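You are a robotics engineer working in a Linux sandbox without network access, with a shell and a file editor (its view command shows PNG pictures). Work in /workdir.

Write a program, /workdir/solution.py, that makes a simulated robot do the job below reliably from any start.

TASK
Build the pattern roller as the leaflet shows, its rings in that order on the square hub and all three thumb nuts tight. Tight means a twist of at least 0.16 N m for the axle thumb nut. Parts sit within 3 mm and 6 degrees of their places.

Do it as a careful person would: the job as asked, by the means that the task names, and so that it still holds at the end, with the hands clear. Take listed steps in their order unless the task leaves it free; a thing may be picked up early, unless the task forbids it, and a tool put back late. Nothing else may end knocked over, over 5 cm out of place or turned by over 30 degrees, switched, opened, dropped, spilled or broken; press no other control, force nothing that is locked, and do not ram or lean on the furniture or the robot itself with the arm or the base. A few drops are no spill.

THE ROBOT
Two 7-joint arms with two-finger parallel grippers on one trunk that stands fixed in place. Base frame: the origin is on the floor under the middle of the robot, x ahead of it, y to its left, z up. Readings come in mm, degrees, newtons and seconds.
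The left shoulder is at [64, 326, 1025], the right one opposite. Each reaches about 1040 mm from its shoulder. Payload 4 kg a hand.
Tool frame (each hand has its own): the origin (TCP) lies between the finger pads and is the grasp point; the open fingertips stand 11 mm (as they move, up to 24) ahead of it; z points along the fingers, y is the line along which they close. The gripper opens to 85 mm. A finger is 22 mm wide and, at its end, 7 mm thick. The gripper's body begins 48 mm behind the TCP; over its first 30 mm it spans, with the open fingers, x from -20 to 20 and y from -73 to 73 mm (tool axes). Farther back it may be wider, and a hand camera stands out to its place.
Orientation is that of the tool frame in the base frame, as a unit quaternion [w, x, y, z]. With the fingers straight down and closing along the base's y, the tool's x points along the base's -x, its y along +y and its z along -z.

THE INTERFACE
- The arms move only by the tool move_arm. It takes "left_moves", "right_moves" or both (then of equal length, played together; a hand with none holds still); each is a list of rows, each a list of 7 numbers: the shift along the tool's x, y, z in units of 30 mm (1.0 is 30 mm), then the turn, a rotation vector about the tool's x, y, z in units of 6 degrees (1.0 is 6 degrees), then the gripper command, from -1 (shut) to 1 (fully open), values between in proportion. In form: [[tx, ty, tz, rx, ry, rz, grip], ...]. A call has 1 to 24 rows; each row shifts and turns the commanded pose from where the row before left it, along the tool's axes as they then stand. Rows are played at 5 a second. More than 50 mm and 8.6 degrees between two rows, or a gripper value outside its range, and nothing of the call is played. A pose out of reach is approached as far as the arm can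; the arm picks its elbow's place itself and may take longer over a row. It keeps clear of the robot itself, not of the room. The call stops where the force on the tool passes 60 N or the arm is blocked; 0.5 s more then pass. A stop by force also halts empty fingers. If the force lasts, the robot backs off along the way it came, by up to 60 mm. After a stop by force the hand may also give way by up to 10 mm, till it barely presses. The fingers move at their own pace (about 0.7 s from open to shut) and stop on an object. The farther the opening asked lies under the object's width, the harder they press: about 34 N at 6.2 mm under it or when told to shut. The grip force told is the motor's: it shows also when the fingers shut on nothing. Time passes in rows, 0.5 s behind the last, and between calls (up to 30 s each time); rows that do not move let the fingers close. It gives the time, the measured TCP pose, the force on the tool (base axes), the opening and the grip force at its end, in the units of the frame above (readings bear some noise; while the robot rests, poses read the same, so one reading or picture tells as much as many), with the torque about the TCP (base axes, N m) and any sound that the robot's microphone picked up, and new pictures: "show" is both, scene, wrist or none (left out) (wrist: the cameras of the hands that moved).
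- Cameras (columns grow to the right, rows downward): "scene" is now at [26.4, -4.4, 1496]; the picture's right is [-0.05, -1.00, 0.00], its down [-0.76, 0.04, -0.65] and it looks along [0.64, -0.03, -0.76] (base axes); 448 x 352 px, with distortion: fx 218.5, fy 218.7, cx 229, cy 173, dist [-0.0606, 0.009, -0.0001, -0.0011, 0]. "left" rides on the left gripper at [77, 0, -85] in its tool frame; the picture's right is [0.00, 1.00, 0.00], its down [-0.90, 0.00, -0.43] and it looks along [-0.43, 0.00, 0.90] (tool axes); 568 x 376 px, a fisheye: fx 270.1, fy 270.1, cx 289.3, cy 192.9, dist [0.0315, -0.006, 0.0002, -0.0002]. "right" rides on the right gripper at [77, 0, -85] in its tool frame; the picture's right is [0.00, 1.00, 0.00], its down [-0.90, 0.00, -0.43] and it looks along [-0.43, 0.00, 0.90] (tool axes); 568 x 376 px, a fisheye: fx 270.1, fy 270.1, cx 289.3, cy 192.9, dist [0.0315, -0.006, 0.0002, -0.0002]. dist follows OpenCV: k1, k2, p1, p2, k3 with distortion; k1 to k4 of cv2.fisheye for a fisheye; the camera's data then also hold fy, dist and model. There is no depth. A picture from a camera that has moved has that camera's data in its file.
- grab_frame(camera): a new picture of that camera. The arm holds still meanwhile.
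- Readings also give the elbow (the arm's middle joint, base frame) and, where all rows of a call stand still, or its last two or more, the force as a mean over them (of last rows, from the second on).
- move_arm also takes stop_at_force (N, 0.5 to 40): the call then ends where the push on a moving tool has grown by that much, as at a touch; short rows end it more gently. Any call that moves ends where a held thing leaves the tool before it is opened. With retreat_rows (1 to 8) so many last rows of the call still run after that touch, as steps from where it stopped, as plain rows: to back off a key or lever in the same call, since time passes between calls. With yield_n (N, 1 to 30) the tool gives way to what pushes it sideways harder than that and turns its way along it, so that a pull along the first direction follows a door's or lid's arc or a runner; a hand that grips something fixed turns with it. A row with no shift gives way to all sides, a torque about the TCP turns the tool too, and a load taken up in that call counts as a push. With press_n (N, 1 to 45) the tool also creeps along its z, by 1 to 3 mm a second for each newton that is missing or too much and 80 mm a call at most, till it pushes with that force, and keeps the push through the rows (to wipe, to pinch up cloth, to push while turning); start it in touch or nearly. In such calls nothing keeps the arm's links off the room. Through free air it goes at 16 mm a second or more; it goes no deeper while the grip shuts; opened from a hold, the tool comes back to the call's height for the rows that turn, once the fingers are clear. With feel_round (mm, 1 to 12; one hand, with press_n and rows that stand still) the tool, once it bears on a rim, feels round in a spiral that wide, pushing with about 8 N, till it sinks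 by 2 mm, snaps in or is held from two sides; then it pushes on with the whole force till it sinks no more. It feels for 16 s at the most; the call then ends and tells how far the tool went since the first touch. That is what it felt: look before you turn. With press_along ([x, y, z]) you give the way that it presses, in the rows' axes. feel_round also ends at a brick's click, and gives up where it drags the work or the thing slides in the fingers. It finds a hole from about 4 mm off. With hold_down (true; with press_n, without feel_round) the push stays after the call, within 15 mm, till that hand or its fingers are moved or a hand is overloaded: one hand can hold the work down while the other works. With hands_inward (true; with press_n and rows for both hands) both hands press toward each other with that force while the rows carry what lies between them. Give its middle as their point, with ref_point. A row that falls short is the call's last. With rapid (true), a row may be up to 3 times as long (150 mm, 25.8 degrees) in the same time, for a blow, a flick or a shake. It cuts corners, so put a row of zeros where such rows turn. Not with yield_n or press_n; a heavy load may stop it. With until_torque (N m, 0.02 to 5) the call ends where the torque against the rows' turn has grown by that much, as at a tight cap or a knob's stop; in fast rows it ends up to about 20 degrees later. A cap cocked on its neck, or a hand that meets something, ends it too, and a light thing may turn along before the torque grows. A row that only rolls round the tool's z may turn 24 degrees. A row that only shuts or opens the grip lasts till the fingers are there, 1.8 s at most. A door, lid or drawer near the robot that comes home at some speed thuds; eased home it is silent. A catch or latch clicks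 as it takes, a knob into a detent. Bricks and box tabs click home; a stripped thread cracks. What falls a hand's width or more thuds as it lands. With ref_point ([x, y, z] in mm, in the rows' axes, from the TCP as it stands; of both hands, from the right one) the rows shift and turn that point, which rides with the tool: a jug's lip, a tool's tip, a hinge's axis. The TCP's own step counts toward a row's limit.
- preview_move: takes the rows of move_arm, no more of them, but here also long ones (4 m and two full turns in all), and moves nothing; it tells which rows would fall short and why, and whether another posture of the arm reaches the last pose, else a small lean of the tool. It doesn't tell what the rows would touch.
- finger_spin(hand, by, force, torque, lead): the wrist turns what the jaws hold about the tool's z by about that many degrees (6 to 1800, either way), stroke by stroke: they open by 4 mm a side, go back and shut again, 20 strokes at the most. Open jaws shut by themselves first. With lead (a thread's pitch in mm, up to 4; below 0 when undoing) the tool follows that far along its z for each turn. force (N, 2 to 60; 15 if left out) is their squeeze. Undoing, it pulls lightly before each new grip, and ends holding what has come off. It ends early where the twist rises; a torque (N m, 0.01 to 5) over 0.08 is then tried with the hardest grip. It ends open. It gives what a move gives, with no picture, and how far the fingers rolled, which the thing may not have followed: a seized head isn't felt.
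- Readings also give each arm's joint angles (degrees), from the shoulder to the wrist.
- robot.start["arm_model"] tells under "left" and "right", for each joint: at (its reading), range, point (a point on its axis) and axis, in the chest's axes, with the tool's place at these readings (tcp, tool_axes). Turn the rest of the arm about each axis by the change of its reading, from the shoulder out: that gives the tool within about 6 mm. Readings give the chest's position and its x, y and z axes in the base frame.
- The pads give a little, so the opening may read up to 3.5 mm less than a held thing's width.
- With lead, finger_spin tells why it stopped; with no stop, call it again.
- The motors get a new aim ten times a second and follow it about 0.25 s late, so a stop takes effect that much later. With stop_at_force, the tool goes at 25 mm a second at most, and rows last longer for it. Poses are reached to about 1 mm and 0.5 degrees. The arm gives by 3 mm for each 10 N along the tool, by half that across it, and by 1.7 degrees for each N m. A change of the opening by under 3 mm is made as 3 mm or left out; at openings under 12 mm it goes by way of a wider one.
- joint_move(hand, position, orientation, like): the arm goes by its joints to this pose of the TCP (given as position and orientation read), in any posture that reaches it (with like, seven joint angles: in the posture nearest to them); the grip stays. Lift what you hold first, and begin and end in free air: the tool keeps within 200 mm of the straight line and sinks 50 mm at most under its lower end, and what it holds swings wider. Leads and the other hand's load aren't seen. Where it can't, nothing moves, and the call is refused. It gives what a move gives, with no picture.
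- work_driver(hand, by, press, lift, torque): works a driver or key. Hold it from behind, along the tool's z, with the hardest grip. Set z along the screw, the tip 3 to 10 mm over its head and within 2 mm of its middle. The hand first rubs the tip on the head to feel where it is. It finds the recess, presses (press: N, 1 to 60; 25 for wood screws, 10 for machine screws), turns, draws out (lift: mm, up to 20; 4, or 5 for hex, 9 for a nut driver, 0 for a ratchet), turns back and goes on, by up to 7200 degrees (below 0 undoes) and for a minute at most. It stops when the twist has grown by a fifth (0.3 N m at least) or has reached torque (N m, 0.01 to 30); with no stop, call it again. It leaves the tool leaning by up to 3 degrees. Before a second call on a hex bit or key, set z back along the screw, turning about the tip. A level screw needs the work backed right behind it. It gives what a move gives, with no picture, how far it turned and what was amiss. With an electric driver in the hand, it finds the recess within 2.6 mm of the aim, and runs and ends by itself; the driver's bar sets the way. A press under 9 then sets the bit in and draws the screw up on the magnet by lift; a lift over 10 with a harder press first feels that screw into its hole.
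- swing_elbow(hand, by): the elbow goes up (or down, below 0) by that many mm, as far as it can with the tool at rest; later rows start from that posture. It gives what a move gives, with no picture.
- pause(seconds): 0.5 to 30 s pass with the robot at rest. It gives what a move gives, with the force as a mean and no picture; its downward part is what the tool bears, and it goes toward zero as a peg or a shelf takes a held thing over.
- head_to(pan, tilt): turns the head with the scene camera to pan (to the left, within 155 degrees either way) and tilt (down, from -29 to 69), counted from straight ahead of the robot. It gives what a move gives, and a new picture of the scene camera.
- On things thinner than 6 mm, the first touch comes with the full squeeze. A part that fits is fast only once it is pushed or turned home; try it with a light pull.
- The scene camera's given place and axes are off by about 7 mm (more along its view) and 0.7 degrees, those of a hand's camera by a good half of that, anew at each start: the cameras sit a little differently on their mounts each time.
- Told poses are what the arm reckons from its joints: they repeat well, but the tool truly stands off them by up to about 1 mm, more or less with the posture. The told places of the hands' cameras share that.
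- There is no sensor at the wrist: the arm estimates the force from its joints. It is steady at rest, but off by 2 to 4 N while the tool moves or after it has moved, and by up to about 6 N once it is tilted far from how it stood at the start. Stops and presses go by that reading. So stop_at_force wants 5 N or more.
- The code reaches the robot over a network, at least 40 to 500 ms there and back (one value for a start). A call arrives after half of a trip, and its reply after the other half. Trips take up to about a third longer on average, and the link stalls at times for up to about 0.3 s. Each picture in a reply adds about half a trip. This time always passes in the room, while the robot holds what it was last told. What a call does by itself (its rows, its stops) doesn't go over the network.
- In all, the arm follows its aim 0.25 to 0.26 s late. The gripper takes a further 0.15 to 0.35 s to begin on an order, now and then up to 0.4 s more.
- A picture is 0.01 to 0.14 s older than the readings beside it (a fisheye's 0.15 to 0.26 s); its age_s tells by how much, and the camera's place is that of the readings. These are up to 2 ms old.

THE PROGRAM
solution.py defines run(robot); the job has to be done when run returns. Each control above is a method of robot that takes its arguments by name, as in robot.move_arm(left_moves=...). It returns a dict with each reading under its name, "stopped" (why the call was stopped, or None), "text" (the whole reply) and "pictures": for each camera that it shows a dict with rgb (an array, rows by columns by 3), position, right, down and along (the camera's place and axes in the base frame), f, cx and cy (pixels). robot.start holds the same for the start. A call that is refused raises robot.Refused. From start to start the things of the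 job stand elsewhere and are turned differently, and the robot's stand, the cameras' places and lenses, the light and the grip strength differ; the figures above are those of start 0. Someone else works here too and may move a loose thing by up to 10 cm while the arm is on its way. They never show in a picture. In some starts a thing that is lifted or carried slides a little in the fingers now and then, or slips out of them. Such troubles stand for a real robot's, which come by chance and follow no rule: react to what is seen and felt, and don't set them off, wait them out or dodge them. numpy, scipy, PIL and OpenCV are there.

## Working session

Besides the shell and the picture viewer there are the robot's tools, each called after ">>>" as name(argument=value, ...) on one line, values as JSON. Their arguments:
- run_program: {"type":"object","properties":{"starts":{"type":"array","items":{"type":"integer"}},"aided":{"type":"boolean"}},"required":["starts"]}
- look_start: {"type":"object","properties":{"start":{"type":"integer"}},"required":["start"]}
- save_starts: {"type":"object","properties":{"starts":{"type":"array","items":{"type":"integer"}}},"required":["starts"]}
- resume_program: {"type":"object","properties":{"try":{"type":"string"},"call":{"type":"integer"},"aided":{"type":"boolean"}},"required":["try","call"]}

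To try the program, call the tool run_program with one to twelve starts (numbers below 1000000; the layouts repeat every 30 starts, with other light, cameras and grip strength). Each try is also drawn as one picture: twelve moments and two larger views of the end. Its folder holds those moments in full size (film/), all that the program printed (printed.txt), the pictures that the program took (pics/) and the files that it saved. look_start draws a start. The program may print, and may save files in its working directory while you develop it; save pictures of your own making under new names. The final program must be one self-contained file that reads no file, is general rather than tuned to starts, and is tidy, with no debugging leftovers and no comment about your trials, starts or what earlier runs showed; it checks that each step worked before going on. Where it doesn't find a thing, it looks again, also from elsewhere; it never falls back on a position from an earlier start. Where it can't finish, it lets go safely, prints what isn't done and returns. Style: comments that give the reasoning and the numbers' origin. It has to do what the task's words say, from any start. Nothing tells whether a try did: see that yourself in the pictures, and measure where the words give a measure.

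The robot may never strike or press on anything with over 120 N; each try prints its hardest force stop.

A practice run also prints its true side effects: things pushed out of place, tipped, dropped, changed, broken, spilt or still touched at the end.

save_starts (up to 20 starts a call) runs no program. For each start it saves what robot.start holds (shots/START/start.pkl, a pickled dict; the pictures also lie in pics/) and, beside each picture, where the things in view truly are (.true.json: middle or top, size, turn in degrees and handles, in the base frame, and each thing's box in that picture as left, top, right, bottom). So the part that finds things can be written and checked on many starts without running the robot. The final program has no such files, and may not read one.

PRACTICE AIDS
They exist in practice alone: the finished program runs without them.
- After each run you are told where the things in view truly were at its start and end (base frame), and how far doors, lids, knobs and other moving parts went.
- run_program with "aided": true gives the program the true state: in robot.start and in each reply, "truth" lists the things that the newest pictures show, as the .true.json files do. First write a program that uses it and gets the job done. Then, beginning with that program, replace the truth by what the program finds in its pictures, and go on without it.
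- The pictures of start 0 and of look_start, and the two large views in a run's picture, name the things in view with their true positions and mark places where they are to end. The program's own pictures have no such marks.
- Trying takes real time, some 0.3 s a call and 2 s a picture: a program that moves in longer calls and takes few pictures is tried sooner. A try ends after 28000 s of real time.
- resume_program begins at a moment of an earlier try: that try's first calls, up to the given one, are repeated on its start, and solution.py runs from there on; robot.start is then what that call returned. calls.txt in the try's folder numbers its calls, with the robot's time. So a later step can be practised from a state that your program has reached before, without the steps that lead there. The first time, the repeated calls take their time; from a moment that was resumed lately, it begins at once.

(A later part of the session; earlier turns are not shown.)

>>> run_program(starts=[96,97,98,99,100,101,102,103,104,105,106,107])

```text
start 96: the program ran to its end; ended at 1399 s after 436 calls; force stops 0; side effects: none; picture: runs/033_start96/film.png
truly, at the start (base frame, mm): pattern roller frame middle [702.0, 11.0, 803.0], turned -33.0 degrees; square hub middle [803.0, 284.0, 798.0], turned 46.0 degrees; leaf ring middle [585.0, 360.0, 760.0], turned 150.0 degrees; ring spacer middle [731.0, 272.0, 752.0], turned 96.0 degrees; flower ring middle [643.0, 271.0, 762.0], turned 66.0 degrees; ring spacer middle [677.0, 174.0, 752.0], turned -26.0 degrees; leaf ring middle [668.0, 373.0, 760.0], turned -89.0 degrees; flanged bush middle [554.0, 263.0, 758.0], turned 165.0 degrees; foam feed sleeve middle [768.0, 375.0, 790.0], turned -89.0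 degrees; flanged bush middle [581.0, 198.0, 760.0], turned -89.0 degrees; tie sleeve middle [609.0, -266.0, 765.0], turned -179.0 degrees; tie sleeve middle [700.0, -176.0, 757.0], turned -147.0 degrees; roller handle middle [752.0, -362.0, 763.0], turned 100.0 degrees; top plate middle [731.0, -260.0, 759.0], turned -90.0 degrees; axle thumb nut middle [619.0, -365.0, 755.0], turned 135.0 degrees; axle thumb nut middle [624.0, -447.0, 755.0], turned -145.0 degrees
truly, at the end (base frame, mm): pattern roller frame middle [625.0, 34.0, 803.0], turned -35.0 degrees; square hub middle [620.0, 78.0, 795.0], turned 55.0 degrees; leaf ring middle [620.0, 78.0, 829.0], turned 145.0 degrees; flower ring middle [620.0, 77.0, 795.0], turned 55.0 degrees; leaf ring middle [620.0, 78.0, 761.0], turned -125.0 degrees; foam feed sleeve middle [668.0, 44.0, 795.0], turned -125.0 degrees; flanged bush middle [668.0, 44.0, 834.0], turned -80.0 degrees; tie sleeve middle [606.0, 8.0, 828.0], turned -126.0 degrees; tie sleeve middle [607.0, 8.0, 762.0], turned -117.0 degrees; roller handle middle [577.0, -36.0, 794.0], turned -35.0 degrees; top plate middle [626.0, 34.0, 848.0], turned -35.0 degrees; axle thumb nut middle [667.0, 44.0, 858.0], turned 158.0 degrees; axle thumb nut middle [620.0, 77.0, 858.0], turned -97.0 degrees; axle thumb nut middle [607.0, 7.0, 858.0], turned 85.0 degrees; parts board middle [660.0, -320.0, 750.0], turned -90.0 degrees; parts board middle [675.0, 285.0, 752.0], turned -89.0 degrees
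Looking again: the nut is no longer where it was
The roller is built and its three nuts are tight.

start 97: the program ran to its end; ended at 1382 s after 431 calls; force stops 0; side effects: none; picture: runs/033_start97/film.png
truly, at the start (base frame, mm): pattern roller frame middle [637.0, -27.0, 803.0], turned -178.0 degrees; square hub middle [759.0, 205.0, 798.0], turned -95.0 degrees; leaf ring middle [540.0, 227.0, 760.0], turned -99.0 degrees; ring spacer middle [635.0, 198.0, 752.0], turned -120.0 degrees; flower ring middle [746.0, 78.0, 762.0], turned -153.0 degrees; ring spacer middle [652.0, 124.0, 752.0], turned -95.0 degrees; leaf ring middle [681.0, 279.0, 760.0], turned 50.0 degrees; flanged bush middle [578.0, 85.0, 758.0], turned 97.0 degrees; foam feed sleeve middle [807.0, 338.0, 787.0], turned 156.0 degrees; flanged bush middle [558.0, 131.0, 760.0], turned -95.0 degrees; tie sleeve middle [568.0, -238.0, 765.0], turned -144.0 degrees; tie sleeve middle [661.0, -343.0, 765.0], turned -154.0 degrees; roller handle middle [721.0, -425.0, 763.0], turned -91.0 degrees; top plate middle [743.0, -290.0, 759.0], turned -91.0 degrees; axle thumb nut middle [560.0, -428.0, 755.0], turned 141.0 degrees; axle thumb nut middle [720.0, -507.0, 747.0], turned 64.0 degrees
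truly, at the end (base frame, mm): pattern roller frame middle [610.0, -41.0, 803.0], turned -35.0 degrees; square hub middle [604.0, 3.0, 795.0], turned -124.0 degrees; leaf ring middle [604.0, 3.0, 829.0], turned -124.0 degrees; flower ring middle [604.0, 3.0, 795.0], turned -124.0 degrees; leaf ring middle [604.0, 3.0, 761.0], turned 56.0 degrees; foam feed sleeve middle [652.0, -30.0, 795.0], turned 131.0 degrees; flanged bush middle [653.0, -30.0, 834.0], turned -103.0 degrees; tie sleeve middle [591.0, -68.0, 828.0], turned -73.0 degrees; tie sleeve middle [591.0, -67.0, 762.0], turned -118.0 degrees; roller handle middle [561.0, -111.0, 794.0], turned -35.0 degrees; top plate middle [610.0, -40.0, 848.0], turned -34.0 degrees; axle thumb nut middle [652.0, -30.0, 858.0], turned -172.0 degrees; axle thumb nut middle [604.0, 3.0, 858.0], turned 162.0 degrees; axle thumb nut middle [591.0, -67.0, 858.0], turned 163.0 degrees; parts board middle [671.0, -348.0, 750.0], turned -91.0 degrees; parts board middle [659.0, 208.0, 752.0], turned -95.0 degrees
Looking again: the right arm was stopped: stopped in row 1 (right hand): the held thing left the tool
The roller is built and its three nuts are tight.

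start 98: the program ran to its end; ended at 1486 s after 458 calls; force stops 0; side effects: none; picture: runs/033_start98/film.png
truly, at the start (base frame, mm): pattern roller frame middle [703.0, -52.0, 803.0], turned 131.0 degrees; square hub middle [673.0, 248.0, 798.0], turned 125.0 degrees; leaf ring middle [581.0, 344.0, 760.0], turned 114.0 degrees; ring spacer middle [512.0, 242.0, 749.0], turned -84.0 degrees; flower ring middle [746.0, 123.0, 760.0], turned 138.0 degrees; ring spacer middle [662.0, 180.0, 752.0], turned -90.0 degrees; leaf ring middle [678.0, 354.0, 760.0], turned -148.0 degrees; flanged bush middle [525.0, 154.0, 758.0], turned -85.0 degrees; foam feed sleeve middle [817.0, 290.0, 787.0], turned 76.0 degrees; flanged bush middle [567.0, 180.0, 760.0], turned -90.0 degrees; tie sleeve middle [760.0, -149.0, 752.0], turned -2.0 degrees; tie sleeve middle [627.0, -311.0, 765.0], turned 28.0 degrees; roller handle middle [566.0, -457.0, 755.0], turned 92.0 degrees; top plate middle [740.0, -250.0, 759.0], turned -94.0 degrees; axle thumb nut middle [535.0, -179.0, 755.0], turned -39.0 degrees; axle thumb nut middle [516.0, -286.0, 751.0], turned 158.0 degrees
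truly, at the end (base frame, mm): pattern roller frame middle [615.0, 41.0, 803.0], turned -35.0 degrees; square hub middle [609.0, 84.0, 795.0], turned 55.0 degrees; leaf ring middle [610.0, 85.0, 829.0], turned 55.0 degrees; flower ring middle [609.0, 84.0, 795.0], turned 145.0 degrees; leaf ring middle [609.0, 84.0, 761.0], turned 145.0 degrees; foam feed sleeve middle [657.0, 51.0, 795.0], turned 52.0 degrees; flanged bush middle [657.0, 51.0, 834.0], turned -143.0 degrees; tie sleeve middle [596.0, 15.0, 828.0], turned 155.0 degrees; tie sleeve middle [596.0, 16.0, 762.0], turned 36.0 degrees; roller handle middle [565.0, -28.0, 794.0], turned -36.0 degrees; top plate middle [615.0, 42.0, 848.0], turned -36.0 degrees; axle thumb nut middle [610.0, 85.0, 858.0], turned -73.0 degrees; axle thumb nut middle [596.0, 15.0, 858.0], turned 158.0 degrees; axle thumb nut middle [657.0, 51.0, 858.0], turned 56.0 degrees; parts board middle [665.0, -305.0, 750.0], turned -94.0 degrees; parts board middle [662.0, 265.0, 752.0], turned -90.0 degrees
The roller is built and its three nuts are tight.

start 99: the program ran to its end; ended at 1548 s after 502 calls; force stops 0; side effects: none; picture: runs/033_start99/film.png
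truly, at the start (base frame, mm): pattern roller frame middle [644.0, -38.0, 803.0], turned -147.0 degrees; square hub middle [762.0, 246.0, 798.0], turned -114.0 degrees; leaf ring middle [557.0, 342.0, 760.0], turned -87.0 degrees; ring spacer middle [636.0, 278.0, 752.0], turned 179.0 degrees; flower ring middle [759.0, 153.0, 762.0], turned 174.0 degrees; ring spacer middle [649.0, 132.0, 752.0], turned -61.0 degrees; leaf ring middle [660.0, 365.0, 760.0], turned 54.0 degrees; flanged bush middle [573.0, 229.0, 758.0], turned 128.0 degrees; foam feed sleeve middle [749.0, 351.0, 790.0], turned -87.0 degrees; flanged bush middle [567.0, 169.0, 760.0], turned -87.0 degrees; tie sleeve middle [552.0, -147.0, 752.0], turned 6.0 degrees; tie sleeve middle [488.0, -234.0, 752.0], turned -83.0 degrees; roller handle middle [736.0, -430.0, 763.0], turned 52.0 degrees; top plate middle [733.0, -255.0, 759.0], turned -90.0 degrees; axle thumb nut middle [560.0, -379.0, 755.0], turned 23.0 degrees; axle thumb nut middle [549.0, -456.0, 749.0], turned -164.0 degrees
truly, at the end (base frame, mm): pattern roller frame middle [598.0, 45.0, 803.0], turned -34.0 degrees; square hub middle [592.0, 88.0, 795.0], turned -124.0 degrees; leaf ring middle [593.0, 88.0, 829.0], turned -124.0 degrees; flower ring middle [593.0, 88.0, 795.0], turned 145.0 degrees; ring spacer middle [593.0, 88.0, 813.0], turned -125.0 degrees; leaf ring middle [593.0, 88.0, 761.0], turned 55.0 degrees; foam feed sleeve middle [641.0, 55.0, 795.0], turned -122.0 degrees; flanged bush middle [641.0, 55.0, 834.0], turned -137.0 degrees; tie sleeve middle [580.0, 17.0, 828.0], turned 159.0 degrees; tie sleeve middle [581.0, 18.0, 763.0], turned -73.0 degrees; roller handle middle [551.0, -26.0, 794.0],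 turned -34.0 degrees; top plate middle [598.0, 45.0, 848.0], turned -35.0 degrees; axle thumb nut middle [593.0, 88.0, 858.0], turned 65.0 degrees; axle thumb nut middle [580.0, 18.0, 858.0], turned -150.0 degrees; axle thumb nut middle [641.0, 55.0, 858.0], turned 103.0 degrees; parts board middle [662.0, -315.0, 750.0], turned -90.0 degrees
Looking again: the right arm was stopped: stopped in row 3 (right hand): the held thing left the tool
The roller is built and its three nuts are tight.

start 100: the program ran to its end; ended at 1527 s after 438 calls; force stops 0; side effects: none; picture: runs/033_start100/film.png
truly, at the start (base frame, mm): pattern roller frame middle [608.0, -3.0, 803.0], turned 165.0 degrees; square hub middle [784.0, 266.0, 798.0], turned 67.0 degrees; leaf ring middle [565.0, 353.0, 760.0], turned -90.0 degrees; ring spacer middle [686.0, 288.0, 752.0], turned 23.0 degrees; flower ring middle [725.0, 130.0, 761.0], turned -139.0 degrees; ring spacer middle [639.0, 136.0, 752.0], turned -67.0 degrees; leaf ring middle [650.0, 376.0, 760.0], turned 5.0 degrees; flanged bush middle [508.0, 177.0, 754.0], turned 13.0 degrees; foam feed sleeve middle [822.0, 391.0, 787.0], turned 129.0 degrees; flanged bush middle [567.0, 180.0, 760.0], turned -90.0 degrees; tie sleeve middle [578.0, -384.0, 765.0], turned 35.0 degrees; tie sleeve middle [538.0, -173.0, 765.0], turned 112.0 degrees; roller handle middle [745.0, -418.0, 762.0], turned 111.0 degrees; top plate middle [743.0, -223.0, 759.0], turned -87.0 degrees; axle thumb nut middle [510.0, -370.0, 747.0], turned -85.0 degrees; axle thumb nut middle [668.0, -242.0, 755.0], turned 97.0 degrees
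truly, at the end (base frame, mm): pattern roller frame middle [606.0, 16.0, 803.0], turned -35.0 degrees; leaf ring middle [601.0, 60.0, 829.0], turned -125.0 degrees; flower ring middle [601.0, 60.0, 795.0], turned -125.0 degrees; leaf ring middle [601.0, 59.0, 761.0], turned -35.0 degrees; foam feed sleeve middle [649.0, 26.0, 795.0], turned 112.0 degrees; flanged bush middle [649.0, 26.0, 834.0], turned -113.0 degrees; tie sleeve middle [588.0, -10.0, 762.0], turned 125.0 degrees; tie sleeve middle [587.0, -10.0, 828.0], turned 133.0 degrees; roller handle middle [557.0, -53.0, 794.0], turned -35.0 degrees; top plate middle [605.0, 17.0, 848.0], turned -35.0 degrees; axle thumb nut middle [587.0, -10.0, 858.0], turned -57.0 degrees; axle thumb nut middle [601.0, 60.0, 858.0], turned 125.0 degrees; axle thumb nut middle [648.0, 26.0, 858.0], turned -95.0 degrees; parts board middle [662.0, 265.0, 752.0], turned -90.0 degrees; parts board middle [675.0, -287.0, 750.0], turned -87.0 degrees; white work shorts middle [644.0, 571.0, 773.0], its own corners (two of the hem, then the upper outer ends) [[598.0, 581.0, 741.0], [607.0, 452.0, 741.0], [712.0, 452.0, 746.0], [737.0, 601.0, 742.0]], the middle of its top edge [664.0, 495.0, 741.0], 18% lying open
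The roller is built and its three nuts are tight.

start 101: the program ran to its end; ended at 1472 s after 452 calls; force stops 0; side effects: none; picture: runs/033_start101/film.png
truly, at the start (base frame, mm): pattern roller frame middle [711.0, 68.0, 803.0], turned 162.0 degrees; square hub middle [742.0, 383.0, 798.0], turned -59.0 degrees; leaf ring middle [556.0, 463.0, 760.0], turned 38.0 degrees; ring spacer middle [662.0, 365.0, 752.0], turned -90.0 degrees; flower ring middle [808.0, 260.0, 761.0], turned 123.0 degrees; ring spacer middle [680.0, 290.0, 752.0], turned 135.0 degrees; leaf ring middle [657.0, 453.0, 760.0], turned -90.0 degrees; flanged bush middle [513.0, 328.0, 755.0], turned -176.0 degrees; foam feed sleeve middle [757.0, 453.0, 790.0], turned -90.0 degrees; flanged bush middle [567.0, 280.0, 760.0], turned -90.0 degrees; tie sleeve middle [610.0, -165.0, 765.0], turned 85.0 degrees; tie sleeve middle [772.0, -75.0, 757.0], turned 152.0 degrees; roller handle middle [795.0, -285.0, 762.0], turned -125.0 degrees; top plate middle [748.0, -169.0, 759.0], turned -92.0 degrees; axle thumb nut middle [645.0, -248.0, 755.0], turned 145.0 degrees; axle thumb nut middle [605.0, -362.0, 752.0], turned 154.0 degrees
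truly, at the end (base frame, mm): pattern roller frame middle [628.0, 56.0, 803.0], turned -34.0 degrees; square hub middle [622.0, 99.0, 795.0], turned -124.0 degrees; leaf ring middle [623.0, 99.0, 829.0], turned -34.0 degrees; flower ring middle [622.0, 99.0, 795.0], turned 55.0 degrees; leaf ring middle [622.0, 99.0, 761.0], turned -124.0 degrees; foam feed sleeve middle [671.0, 67.0, 795.0], turned -117.0 degrees; flanged bush middle [670.0, 66.0, 834.0], turned -142.0 degrees; tie sleeve middle [609.0, 29.0, 828.0], turned 109.0 degrees; tie sleeve middle [610.0, 30.0, 762.0], turned -179.0 degrees; roller handle middle [580.0, -15.0, 794.0], turned -34.0 degrees; top plate middle [628.0, 56.0, 848.0], turned -35.0 degrees; axle thumb nut middle [670.0, 67.0, 858.0], turned 159.0 degrees; axle thumb nut middle [610.0, 29.0, 858.0], turned 82.0 degrees; axle thumb nut middle [622.0, 99.0, 858.0], turned -41.0 degrees; parts board middle [662.0, 365.0, 752.0], turned -90.0 degrees; parts board middle [675.0, -227.0, 750.0], turned -92.0 degrees
Looking again: the nut is no longer where it was
The roller is built and its three nuts are tight.

start 102: the program ran to its end; ended at 1545 s after 416 calls; force stops 0; side effects: none; picture: runs/033_start102/film.png
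truly, at the start (base frame, mm): pattern roller frame middle [700.0, 6.0, 803.0], turned -151.0 degrees; square hub middle [751.0, 251.0, 798.0], turned 94.0 degrees; leaf ring middle [517.0, 368.0, 759.0], turned 79.0 degrees; ring spacer middle [660.0, 268.0, 752.0], turned -91.0 degrees; flower ring middle [796.0, 147.0, 762.0], turned 111.0 degrees; ring spacer middle [587.0, 263.0, 752.0], turned 98.0 degrees; leaf ring middle [668.0, 371.0, 760.0], turned -18.0 degrees; flanged bush middle [634.0, 123.0, 754.0], turned 1.0 degrees; foam feed sleeve middle [817.0, 325.0, 787.0], turned 134.0 degrees; flanged bush middle [564.0, 184.0, 760.0], turned -91.0 degrees; tie sleeve middle [510.0, -389.0, 757.0], turned -77.0 degrees; tie sleeve middle [556.0, -444.0, 752.0], turned 176.0 degrees; roller handle middle [751.0, -380.0, 763.0], turned -36.0 degrees; top plate middle [767.0, -245.0, 759.0], turned -96.0 degrees; axle thumb nut middle [634.0, -211.0, 755.0], turned 95.0 degrees; axle thumb nut middle [673.0, -280.0, 755.0], turned 127.0 degrees
truly, at the end (base frame, mm): pattern roller frame middle [612.0, -28.0, 803.0], turned -34.0 degrees; square hub middle [605.0, 14.0, 795.0], turned 56.0 degrees; leaf ring middle [605.0, 14.0, 829.0], turned -34.0 degrees; flower ring middle [606.0, 14.0, 795.0], turned 55.0 degrees; leaf ring middle [605.0, 15.0, 761.0], turned -35.0 degrees; foam feed sleeve middle [654.0, -18.0, 795.0], turned 125.0 degrees; flanged bush middle [654.0, -18.0, 834.0], turned -95.0 degrees; tie sleeve middle [594.0, -55.0, 762.0], turned -100.0 degrees; tie sleeve middle [594.0, -55.0, 828.0], turned -72.0 degrees; roller handle middle [565.0, -99.0, 794.0], turned -33.0 degrees; top plate middle [611.0, -28.0, 848.0], turned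 -34.0 degrees; axle thumb nut middle [594.0, -56.0, 858.0], turned 79.0 degrees; axle thumb nut middle [605.0, 15.0, 858.0], turned 160.0 degrees; axle thumb nut middle [654.0, -17.0, 858.0], turned -83.0 degrees; parts board middle [660.0, 268.0, 752.0], turned -91.0 degrees; parts board middle [690.0, -297.0, 750.0], turned -96.0 degrees
Looking again: the sleeve is no longer where it was
The roller is built and its three nuts are tight.

start 103: the program ran to its end; ended at 1528 s after 472 calls; force stops 0; side effects: none; picture: runs/033_start103/film.png
truly, at the start (base frame, mm): pattern roller frame middle [620.0, -179.0, 803.0], turned -118.0 degrees; square hub middle [774.0, 186.0, 798.0], turned 89.0 degrees; leaf ring middle [510.0, 103.0, 757.0], turned -1.0 degrees; ring spacer middle [638.0, 165.0, 752.0], turned 108.0 degrees; flower ring middle [796.0, 43.0, 762.0], turned -128.0 degrees; ring spacer middle [530.0, 289.0, 751.0], turned 17.0 degrees; leaf ring middle [667.0, 252.0, 760.0], turned -93.0 degrees; flanged bush middle [532.0, 199.0, 758.0], turned 79.0 degrees; foam feed sleeve middle [767.0, 246.0, 790.0], turned -93.0 degrees; flanged bush middle [567.0, 84.0, 760.0], turned -93.0 degrees; tie sleeve middle [656.0, -539.0, 765.0], turned -177.0 degrees; tie sleeve middle [834.0, -447.0, 752.0], turned -104.0 degrees; roller handle middle [670.0, -454.0, 763.0], turned 115.0 degrees; top plate middle [733.0, -355.0, 759.0], turned -90.0 degrees; axle thumb nut middle [650.0, -318.0, 755.0], turned -132.0 degrees; axle thumb nut middle [512.0, -289.0, 749.0], turned -24.0 degrees
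truly, at the end (base frame, mm): pattern roller frame middle [605.0, -57.0, 803.0], turned -33.0 degrees; leaf ring middle [600.0, -14.0, 829.0], turned -33.0 degrees; flower ring middle [599.0, -13.0, 795.0], turned -123.0 degrees; leaf ring middle [599.0, -13.0, 761.0], turned -123.0 degrees; foam feed sleeve middle [648.0, -46.0, 795.0], turned -105.0 degrees; flanged bush middle [648.0, -46.0, 834.0], turned -45.0 degrees; tie sleeve middle [587.0, -83.0, 762.0], turned -115.0 degrees; tie sleeve middle [587.0, -84.0, 828.0], turned 168.0 degrees; roller handle middle [560.0, -128.0, 794.0], turned -32.0 degrees; top plate middle [606.0, -57.0, 848.0], turned -34.0 degrees; axle thumb nut middle [648.0, -46.0, 858.0], turned -109.0 degrees; axle thumb nut middle [599.0, -14.0, 858.0], turned 19.0 degrees; axle thumb nut middle [588.0, -84.0, 858.0], turned 14.0 degrees; white work shorts middle [644.0, 471.0, 773.0], its own corners (two of the hem, then the upper outer ends) [[598.0, 481.0, 741.0], [607.0, 352.0, 741.0], [712.0, 352.0, 746.0], [737.0, 501.0, 742.0]], the middle of its top edge [664.0, 395.0, 741.0], 18% lying open; parts board middle [662.0, -415.0, 750.0], turned -90.0 degrees; parts board middle [667.0, 164.0, 752.0], turned -93.0 degrees
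Looking again: the right arm can't reach there
The roller is built and its three nuts are tight.

start 104: the program ran to its end; ended at 1560 s after 457 calls; force stops 0; side effects: none; picture: runs/033_start104/film.png
truly, at the start (base frame, mm): pattern roller frame middle [559.0, 56.0, 803.0], turned -171.0 degrees; square hub middle [731.0, 418.0, 798.0], turned 158.0 degrees; leaf ring middle [505.0, 441.0, 759.0], turned -149.0 degrees; ring spacer middle [676.0, 323.0, 752.0], turned -5.0 degrees; flower ring middle [789.0, 297.0, 761.0], turned -54.0 degrees; ring spacer middle [613.0, 253.0, 752.0], turned 163.0 degrees; leaf ring middle [598.0, 385.0, 760.0], turned 44.0 degrees; flanged bush middle [711.0, 225.0, 754.0], turned -29.0 degrees; foam feed sleeve middle [788.0, 485.0, 790.0], turned 172.0 degrees; flanged bush middle [549.0, 289.0, 760.0], turned -92.0 degrees; tie sleeve middle [639.0, -185.0, 765.0], turned -31.0 degrees; tie sleeve middle [595.0, -240.0, 765.0], turned 174.0 degrees; roller handle middle [782.0, -244.0, 763.0], turned -144.0 degrees; top plate middle [734.0, -122.0, 759.0], turned -83.0 degrees; axle thumb nut middle [701.0, -292.0, 755.0], turned 141.0 degrees; axle thumb nut middle [541.0, -323.0, 752.0], turned -52.0 degrees
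truly, at the end (base frame, mm): pattern roller frame middle [614.0, 60.0, 803.0], turned -33.0 degrees; square hub middle [607.0, 104.0, 795.0], turned 147.0 degrees; leaf ring middle [607.0, 103.0, 829.0], turned -123.0 degrees; flower ring middle [607.0, 104.0, 795.0], turned -124.0 degrees; leaf ring middle [607.0, 103.0, 761.0], turned -33.0 degrees; foam feed sleeve middle [656.0, 71.0, 795.0], turned 174.0 degrees; flanged bush middle [656.0, 71.0, 834.0], turned 179.0 degrees; tie sleeve middle [596.0, 34.0, 762.0], turned 33.0 degrees; tie sleeve middle [596.0, 32.0, 827.0], turned -125.0 degrees; roller handle middle [568.0, -11.0, 794.0], turned -33.0 degrees; top plate middle [615.0, 60.0, 848.0], turned -33.0 degrees; axle thumb nut middle [607.0, 103.0, 858.0], turned -121.0 degrees; axle thumb nut middle [596.0, 33.0, 858.0], turned 32.0 degrees; axle thumb nut middle [656.0, 71.0, 858.0], turned 26.0 degrees; parts board middle [647.0, 371.0, 752.0], turned -92.0 degrees; parts board middle [671.0, -191.0, 750.0], turned -83.0 degrees
Looking again: the foam is no longer where it was
The roller is built and its three nuts are tight.

start 105: the program ran to its end; ended at 1366 s after 386 calls; force stops 0; side effects: none; picture: runs/033_start105/film.png
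truly, at the start (base frame, mm): pattern roller frame middle [734.0, -84.0, 803.0], turned -80.0 degrees; square hub middle [762.0, 220.0, 798.0], turned -90.0 degrees; leaf ring middle [567.0, 292.0, 760.0], turned -79.0 degrees; ring spacer middle [652.0, 216.0, 752.0], turned 125.0 degrees; flower ring middle [807.0, 126.0, 761.0], turned -178.0 degrees; ring spacer middle [627.0, 109.0, 752.0], turned -10.0 degrees; leaf ring middle [662.0, 321.0, 760.0], turned -102.0 degrees; flanged bush middle [523.0, 182.0, 758.0], turned -123.0 degrees; foam feed sleeve middle [801.0, 285.0, 790.0], turned -165.0 degrees; flanged bush middle [567.0, 130.0, 760.0], turned -90.0 degrees; tie sleeve middle [655.0, -226.0, 757.0], turned -157.0 degrees; tie sleeve middle [501.0, -442.0, 752.0], turned -78.0 degrees; roller handle middle [760.0, -485.0, 763.0], turned -86.0 degrees; top plate middle [740.0, -318.0, 759.0], turned -87.0 degrees; axle thumb nut middle [611.0, -307.0, 755.0], turned -180.0 degrees; axle thumb nut middle [563.0, -345.0, 755.0], turned -84.0 degrees
truly, at the end (base frame, mm): pattern roller frame middle [603.0, -44.0, 803.0], turned -36.0 degrees; leaf ring middle [599.0, 0.0, 829.0], turned -126.0 degrees; flower ring middle [600.0, 0.0, 795.0], turned 144.0 degrees; leaf ring middle [599.0, -1.0, 761.0], turned -126.0 degrees; foam feed sleeve middle [646.0, -35.0, 795.0], turned 163.0 degrees; flanged bush middle [646.0, -35.0, 834.0], turned -92.0 degrees; tie sleeve middle [584.0, -69.0, 762.0], turned -129.0 degrees; tie sleeve middle [584.0, -70.0, 828.0], turned -105.0 degrees; roller handle middle [554.0, -113.0, 794.0], turned -36.0 degrees; top plate middle [603.0, -44.0, 848.0], turned -36.0 degrees; axle thumb nut middle [584.0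, -70.0, 858.0], turned 141.0 degrees; axle thumb nut middle [646.0, -35.0, 858.0], turned -60.0 degrees; axle thumb nut middle [599.0, -1.0, 858.0], turned 116.0 degrees; parts board middle [671.0, -381.0, 750.0], turned -87.0 degrees; parts board middle [662.0, 215.0, 752.0], turned -90.0 degrees; white work shorts middle [644.0, 521.0, 773.0], its own corners (two of the hem, then the upper outer ends) [[598.0, 531.0, 741.0], [607.0, 402.0, 741.0], [712.0, 402.0, 746.0], [737.0, 551.0, 742.0]], the middle of its top edge [664.0, 445.0, 741.0], 18% lying open
The roller is built and its three nuts are tight.

start 106: the program ran to its end; ended at 1527 s after 437 calls; force stops 0; side effects: none; picture: runs/033_start106/film.png
truly, at the start (base frame, mm): pattern roller frame middle [689.0, -68.0, 803.0], turned 55.0 degrees; square hub middle [646.0, 102.0, 798.0], turned -45.0 degrees; leaf ring middle [517.0, 218.0, 760.0], turned -158.0 degrees; ring spacer middle [664.0, 215.0, 752.0], turned 138.0 degrees; flower ring middle [731.0, 90.0, 760.0], turned -163.0 degrees; ring spacer middle [576.0, 87.0, 750.0], turned -170.0 degrees; leaf ring middle [658.0, 301.0, 760.0], turned -102.0 degrees; flanged bush middle [811.0, 154.0, 750.0], turned -46.0 degrees; foam feed sleeve middle [517.0, 305.0, 790.0], turned -70.0 degrees; flanged bush middle [561.0, 140.0, 760.0], turned -88.0 degrees; tie sleeve middle [694.0, -405.0, 765.0], turned 121.0 degrees; tie sleeve middle [636.0, -377.0, 765.0], turned -75.0 degrees; roller handle middle [741.0, -348.0, 763.0], turned -85.0 degrees; top plate middle [716.0, -257.0, 759.0], turned -87.0 degrees; axle thumb nut middle [587.0, -282.0, 755.0], turned -79.0 degrees; axle thumb nut middle [562.0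, -496.0, 747.0], turned -31.0 degrees
truly, at the end (base frame, mm): pattern roller frame middle [595.0, -75.0, 803.0], turned -30.0 degrees; leaf ring middle [586.0, -32.0, 829.0], turned 151.0 degrees; flower ring middle [586.0, -32.0, 795.0], turned -119.0 degrees; leaf ring middle [586.0, -33.0, 761.0], turned -120.0 degrees; foam feed sleeve middle [637.0, -61.0, 795.0], turned -88.0 degrees; flanged bush middle [637.0, -62.0, 834.0], turned -35.0 degrees; tie sleeve middle [579.0, -103.0, 827.0], turned 171.0 degrees; tie sleeve middle [579.0, -102.0, 762.0], turned -8.0 degrees; roller handle middle [554.0, -149.0, 794.0], turned -29.0 degrees; top plate middle [596.0, -75.0, 848.0], turned -31.0 degrees; axle thumb nut middle [587.0, -32.0, 858.0], turned -16.0 degrees; axle thumb nut middle [637.0, -61.0, 858.0], turned 0.0 degrees; axle thumb nut middle [579.0, -103.0, 858.0], turned 68.0 degrees; parts board middle [648.0, -321.0, 750.0], turned -87.0 degrees; parts board middle [653.0, 228.0, 752.0], turned -88.0 degrees; white work shorts middle [644.0, 521.0, 773.0], its own corners (two of the hem, then the upper outer ends) [[598.0, 531.0, 741.0], [607.0, 402.0, 741.0], [712.0, 402.0, 746.0], [737.0, 551.0, 742.0]], the middle of its top edge [664.0, 445.0, 741.0], 18% lying open
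The roller is built and its three nuts are tight.

start 107: the program ran to its end; ended at 1402 s after 418 calls; force stops 0; side effects: none; picture: runs/033_start107/film.png
truly, at the start (base frame, mm): pattern roller frame middle [687.0, -88.0, 803.0], turned 108.0 degrees; square hub middle [754.0, 255.0, 798.0], turned 160.0 degrees; leaf ring middle [611.0, 313.0, 760.0], turned -3.0 degrees; ring spacer middle [684.0, 246.0, 752.0], turned -91.0 degrees; flower ring middle [807.0, 141.0, 762.0], turned 176.0 degrees; ring spacer middle [701.0, 129.0, 752.0], turned -137.0 degrees; leaf ring middle [698.0, 358.0, 760.0], turned -76.0 degrees; flanged bush middle [791.0, 355.0, 758.0], turned 117.0 degrees; foam feed sleeve middle [905.0, 215.0, 782.0], turned 47.0 degrees; flanged bush middle [588.0, 162.0, 760.0], turned -91.0 degrees; tie sleeve middle [681.0, -345.0, 765.0], turned 33.0 degrees; tie sleeve middle [657.0, -440.0, 765.0], turned -19.0 degrees; roller handle middle [808.0, -354.0, 763.0], turned 66.0 degrees; top plate middle [749.0, -255.0, 759.0], turned -91.0 degrees; axle thumb nut middle [581.0, -357.0, 755.0], turned 12.0 degrees; axle thumb nut middle [529.0, -338.0, 751.0], turned 115.0 degrees
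truly, at the end (base frame, mm): pattern roller frame middle [621.0, 6.0, 803.0], turned -31.0 degrees; square hub middle [613.0, 49.0, 795.0], turned 148.0 degrees; leaf ring middle [613.0, 49.0, 829.0], turned -32.0 degrees; flower ring middle [613.0, 48.0, 795.0], turned 148.0 degrees; leaf ring middle [613.0, 48.0, 761.0], turned -121.0 degrees; foam feed sleeve middle [663.0, 18.0, 795.0], turned 18.0 degrees; flanged bush middle [663.0, 18.0, 834.0], turned -57.0 degrees; tie sleeve middle [605.0, -22.0, 762.0], turned 70.0 degrees; tie sleeve middle [604.0, -22.0, 828.0], turned 38.0 degrees; roller handle middle [578.0, -67.0, 794.0], turned -30.0 degrees; top plate middle [622.0, 6.0, 848.0], turned -31.0 degrees; axle thumb nut middle [663.0, 19.0, 858.0], turned 40.0 degrees; axle thumb nut middle [605.0, -22.0, 858.0], turned 94.0 degrees; axle thumb nut middle [613.0, 49.0, 858.0], turned 63.0 degrees; parts board middle [676.0, -313.0, 750.0], turned -91.0 degrees; parts board middle [685.0, 245.0, 752.0], turned -91.0 degrees
The roller is built and its three nuts are tight.
```

```bash
cd /workdir; md5sum solution.py v/final_v1.py; ls runs/033_start96 runs/033_start96/film; grep -n -i "finger_spin" runs/033_start96/calls.txt | cut -c1-260 | head -20; for s in $(seq 96 107); do echo "$s: $(grep -c finger_spin runs/033_start$s/calls.txt) spins | $(tr '\n' '|' < runs/033_start$s/printed.txt | cut -c1-220)"; done
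```

```text
c400a45365b6615fe02693f08ee07dea  solution.py
c400a45365b6615fe02693f08ee07dea  v/final_v1.py
runs/033_start96:
calls.txt
film
film.png
pics
printed.txt
solution.py

runs/033_start96/film:
00_0s.png
01_45s.png
02_100s.png
03_157s.png
04_227s.png
05_288s.png
06_400s.png
07_501s.png
08_690s.png
09_1087s.png
10_1228s.png
11_1399s.png
349:349 807.0 s finger_spin
354:354 879.2 s finger_spin
359:359 928.6 s finger_spin
363:363 945.4 s finger_spin
369:369 1015.0 s finger_spin
374:374 1086.9 s finger_spin
385:385 1140.3 s finger_spin
389:389 1158.8 s finger_spin
395:395 1227.7 s finger_spin
400:400 1299.4 s finger_spin
411:411 1354.8 s finger_spin
415:415 1373.4 s finger_spin
96: 12 spins | Looking again: the nut is no longer where it was|The roller is built and its three nuts are tight.|
97: 12 spins | Looking again: the right arm was stopped: stopped in row 1 (right hand): the held thing left the tool|The roller is built and its three nuts are tight.|
98: 12 spins | The roller is built and its three nuts are tight.|
99: 12 spins | Looking again: the right arm was stopped: stopped in row 3 (right hand): the held thing left the tool|The roller is built and its three nuts are tight.|
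100: 12 spins | The roller is built and its three nuts are tight.|
101: 12 spins | Looking again: the nut is no longer where it was|The roller is built and its three nuts are tight.|
102: 12 spins | Looking again: the sleeve is no longer where it was|The roller is built and its three nuts are tight.|
103: 12 spins | Looking again: the right arm can't reach there|The roller is built and its three nuts are tight.|
104: 12 spins | Looking again: the foam is no longer where it was|The roller is built and its three nuts are tight.|
105: 12 spins | The roller is built and its three nuts are tight.|
106: 12 spins | The roller is built and its three nuts are tight.|
107: 12 spins | The roller is built and its three nuts are tight.|
```

View /workdir/runs/033_start99/film.png

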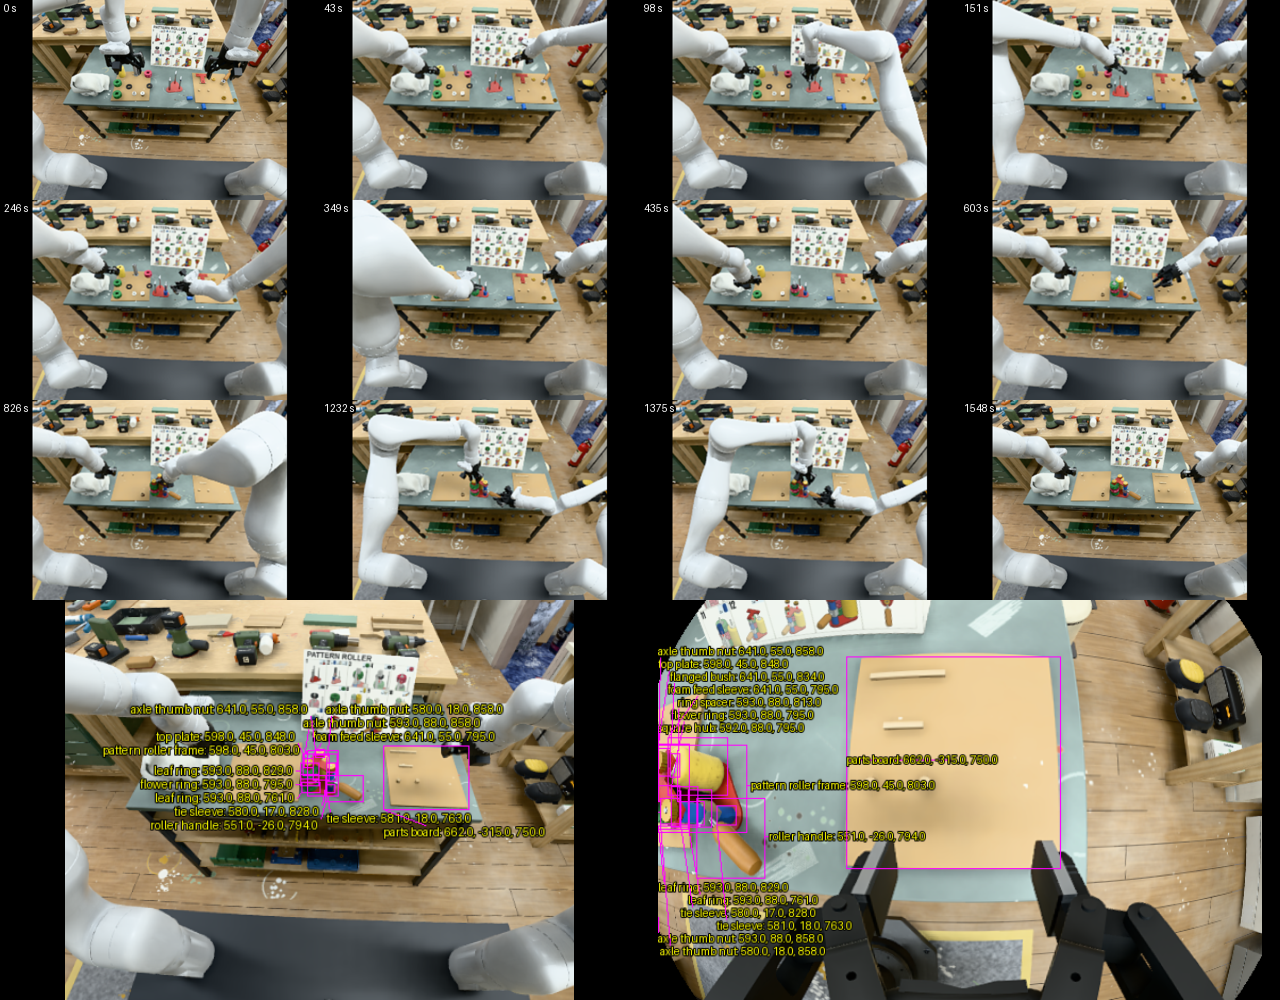

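```bash
cd /workdir && cat > endv.py <<'EOF'
# last close picture of the right hand camera in each try of a batch -> v/s.png
import sys,glob,cv2,numpy as np
tiles=[]
for d in sorted(glob.glob(f'runs/{sys.argv[1]}_start*'),key=lambda d:int(d.split('start')[1])):
    im=cv2.imread(sorted(glob.glob(d+'/pics/*_right.png'))[-3])[0:300,140:440]
    im=np.ascontiguousarray(im); cv2.putText(im,d.split('start')[1],(4,20),0,0.7,(0,0,255),2); tiles.append(im)
while len(tiles)%4: tiles.append(0*tiles[0])
cv2.imwrite('v/s.png',np.vstack([np.hstack(tiles[k:k+4]) for k in range(0,len(tiles),4)]))
EOF
rm -f v/s.png; python3 endv.py 033
```

```text
(no output)
```

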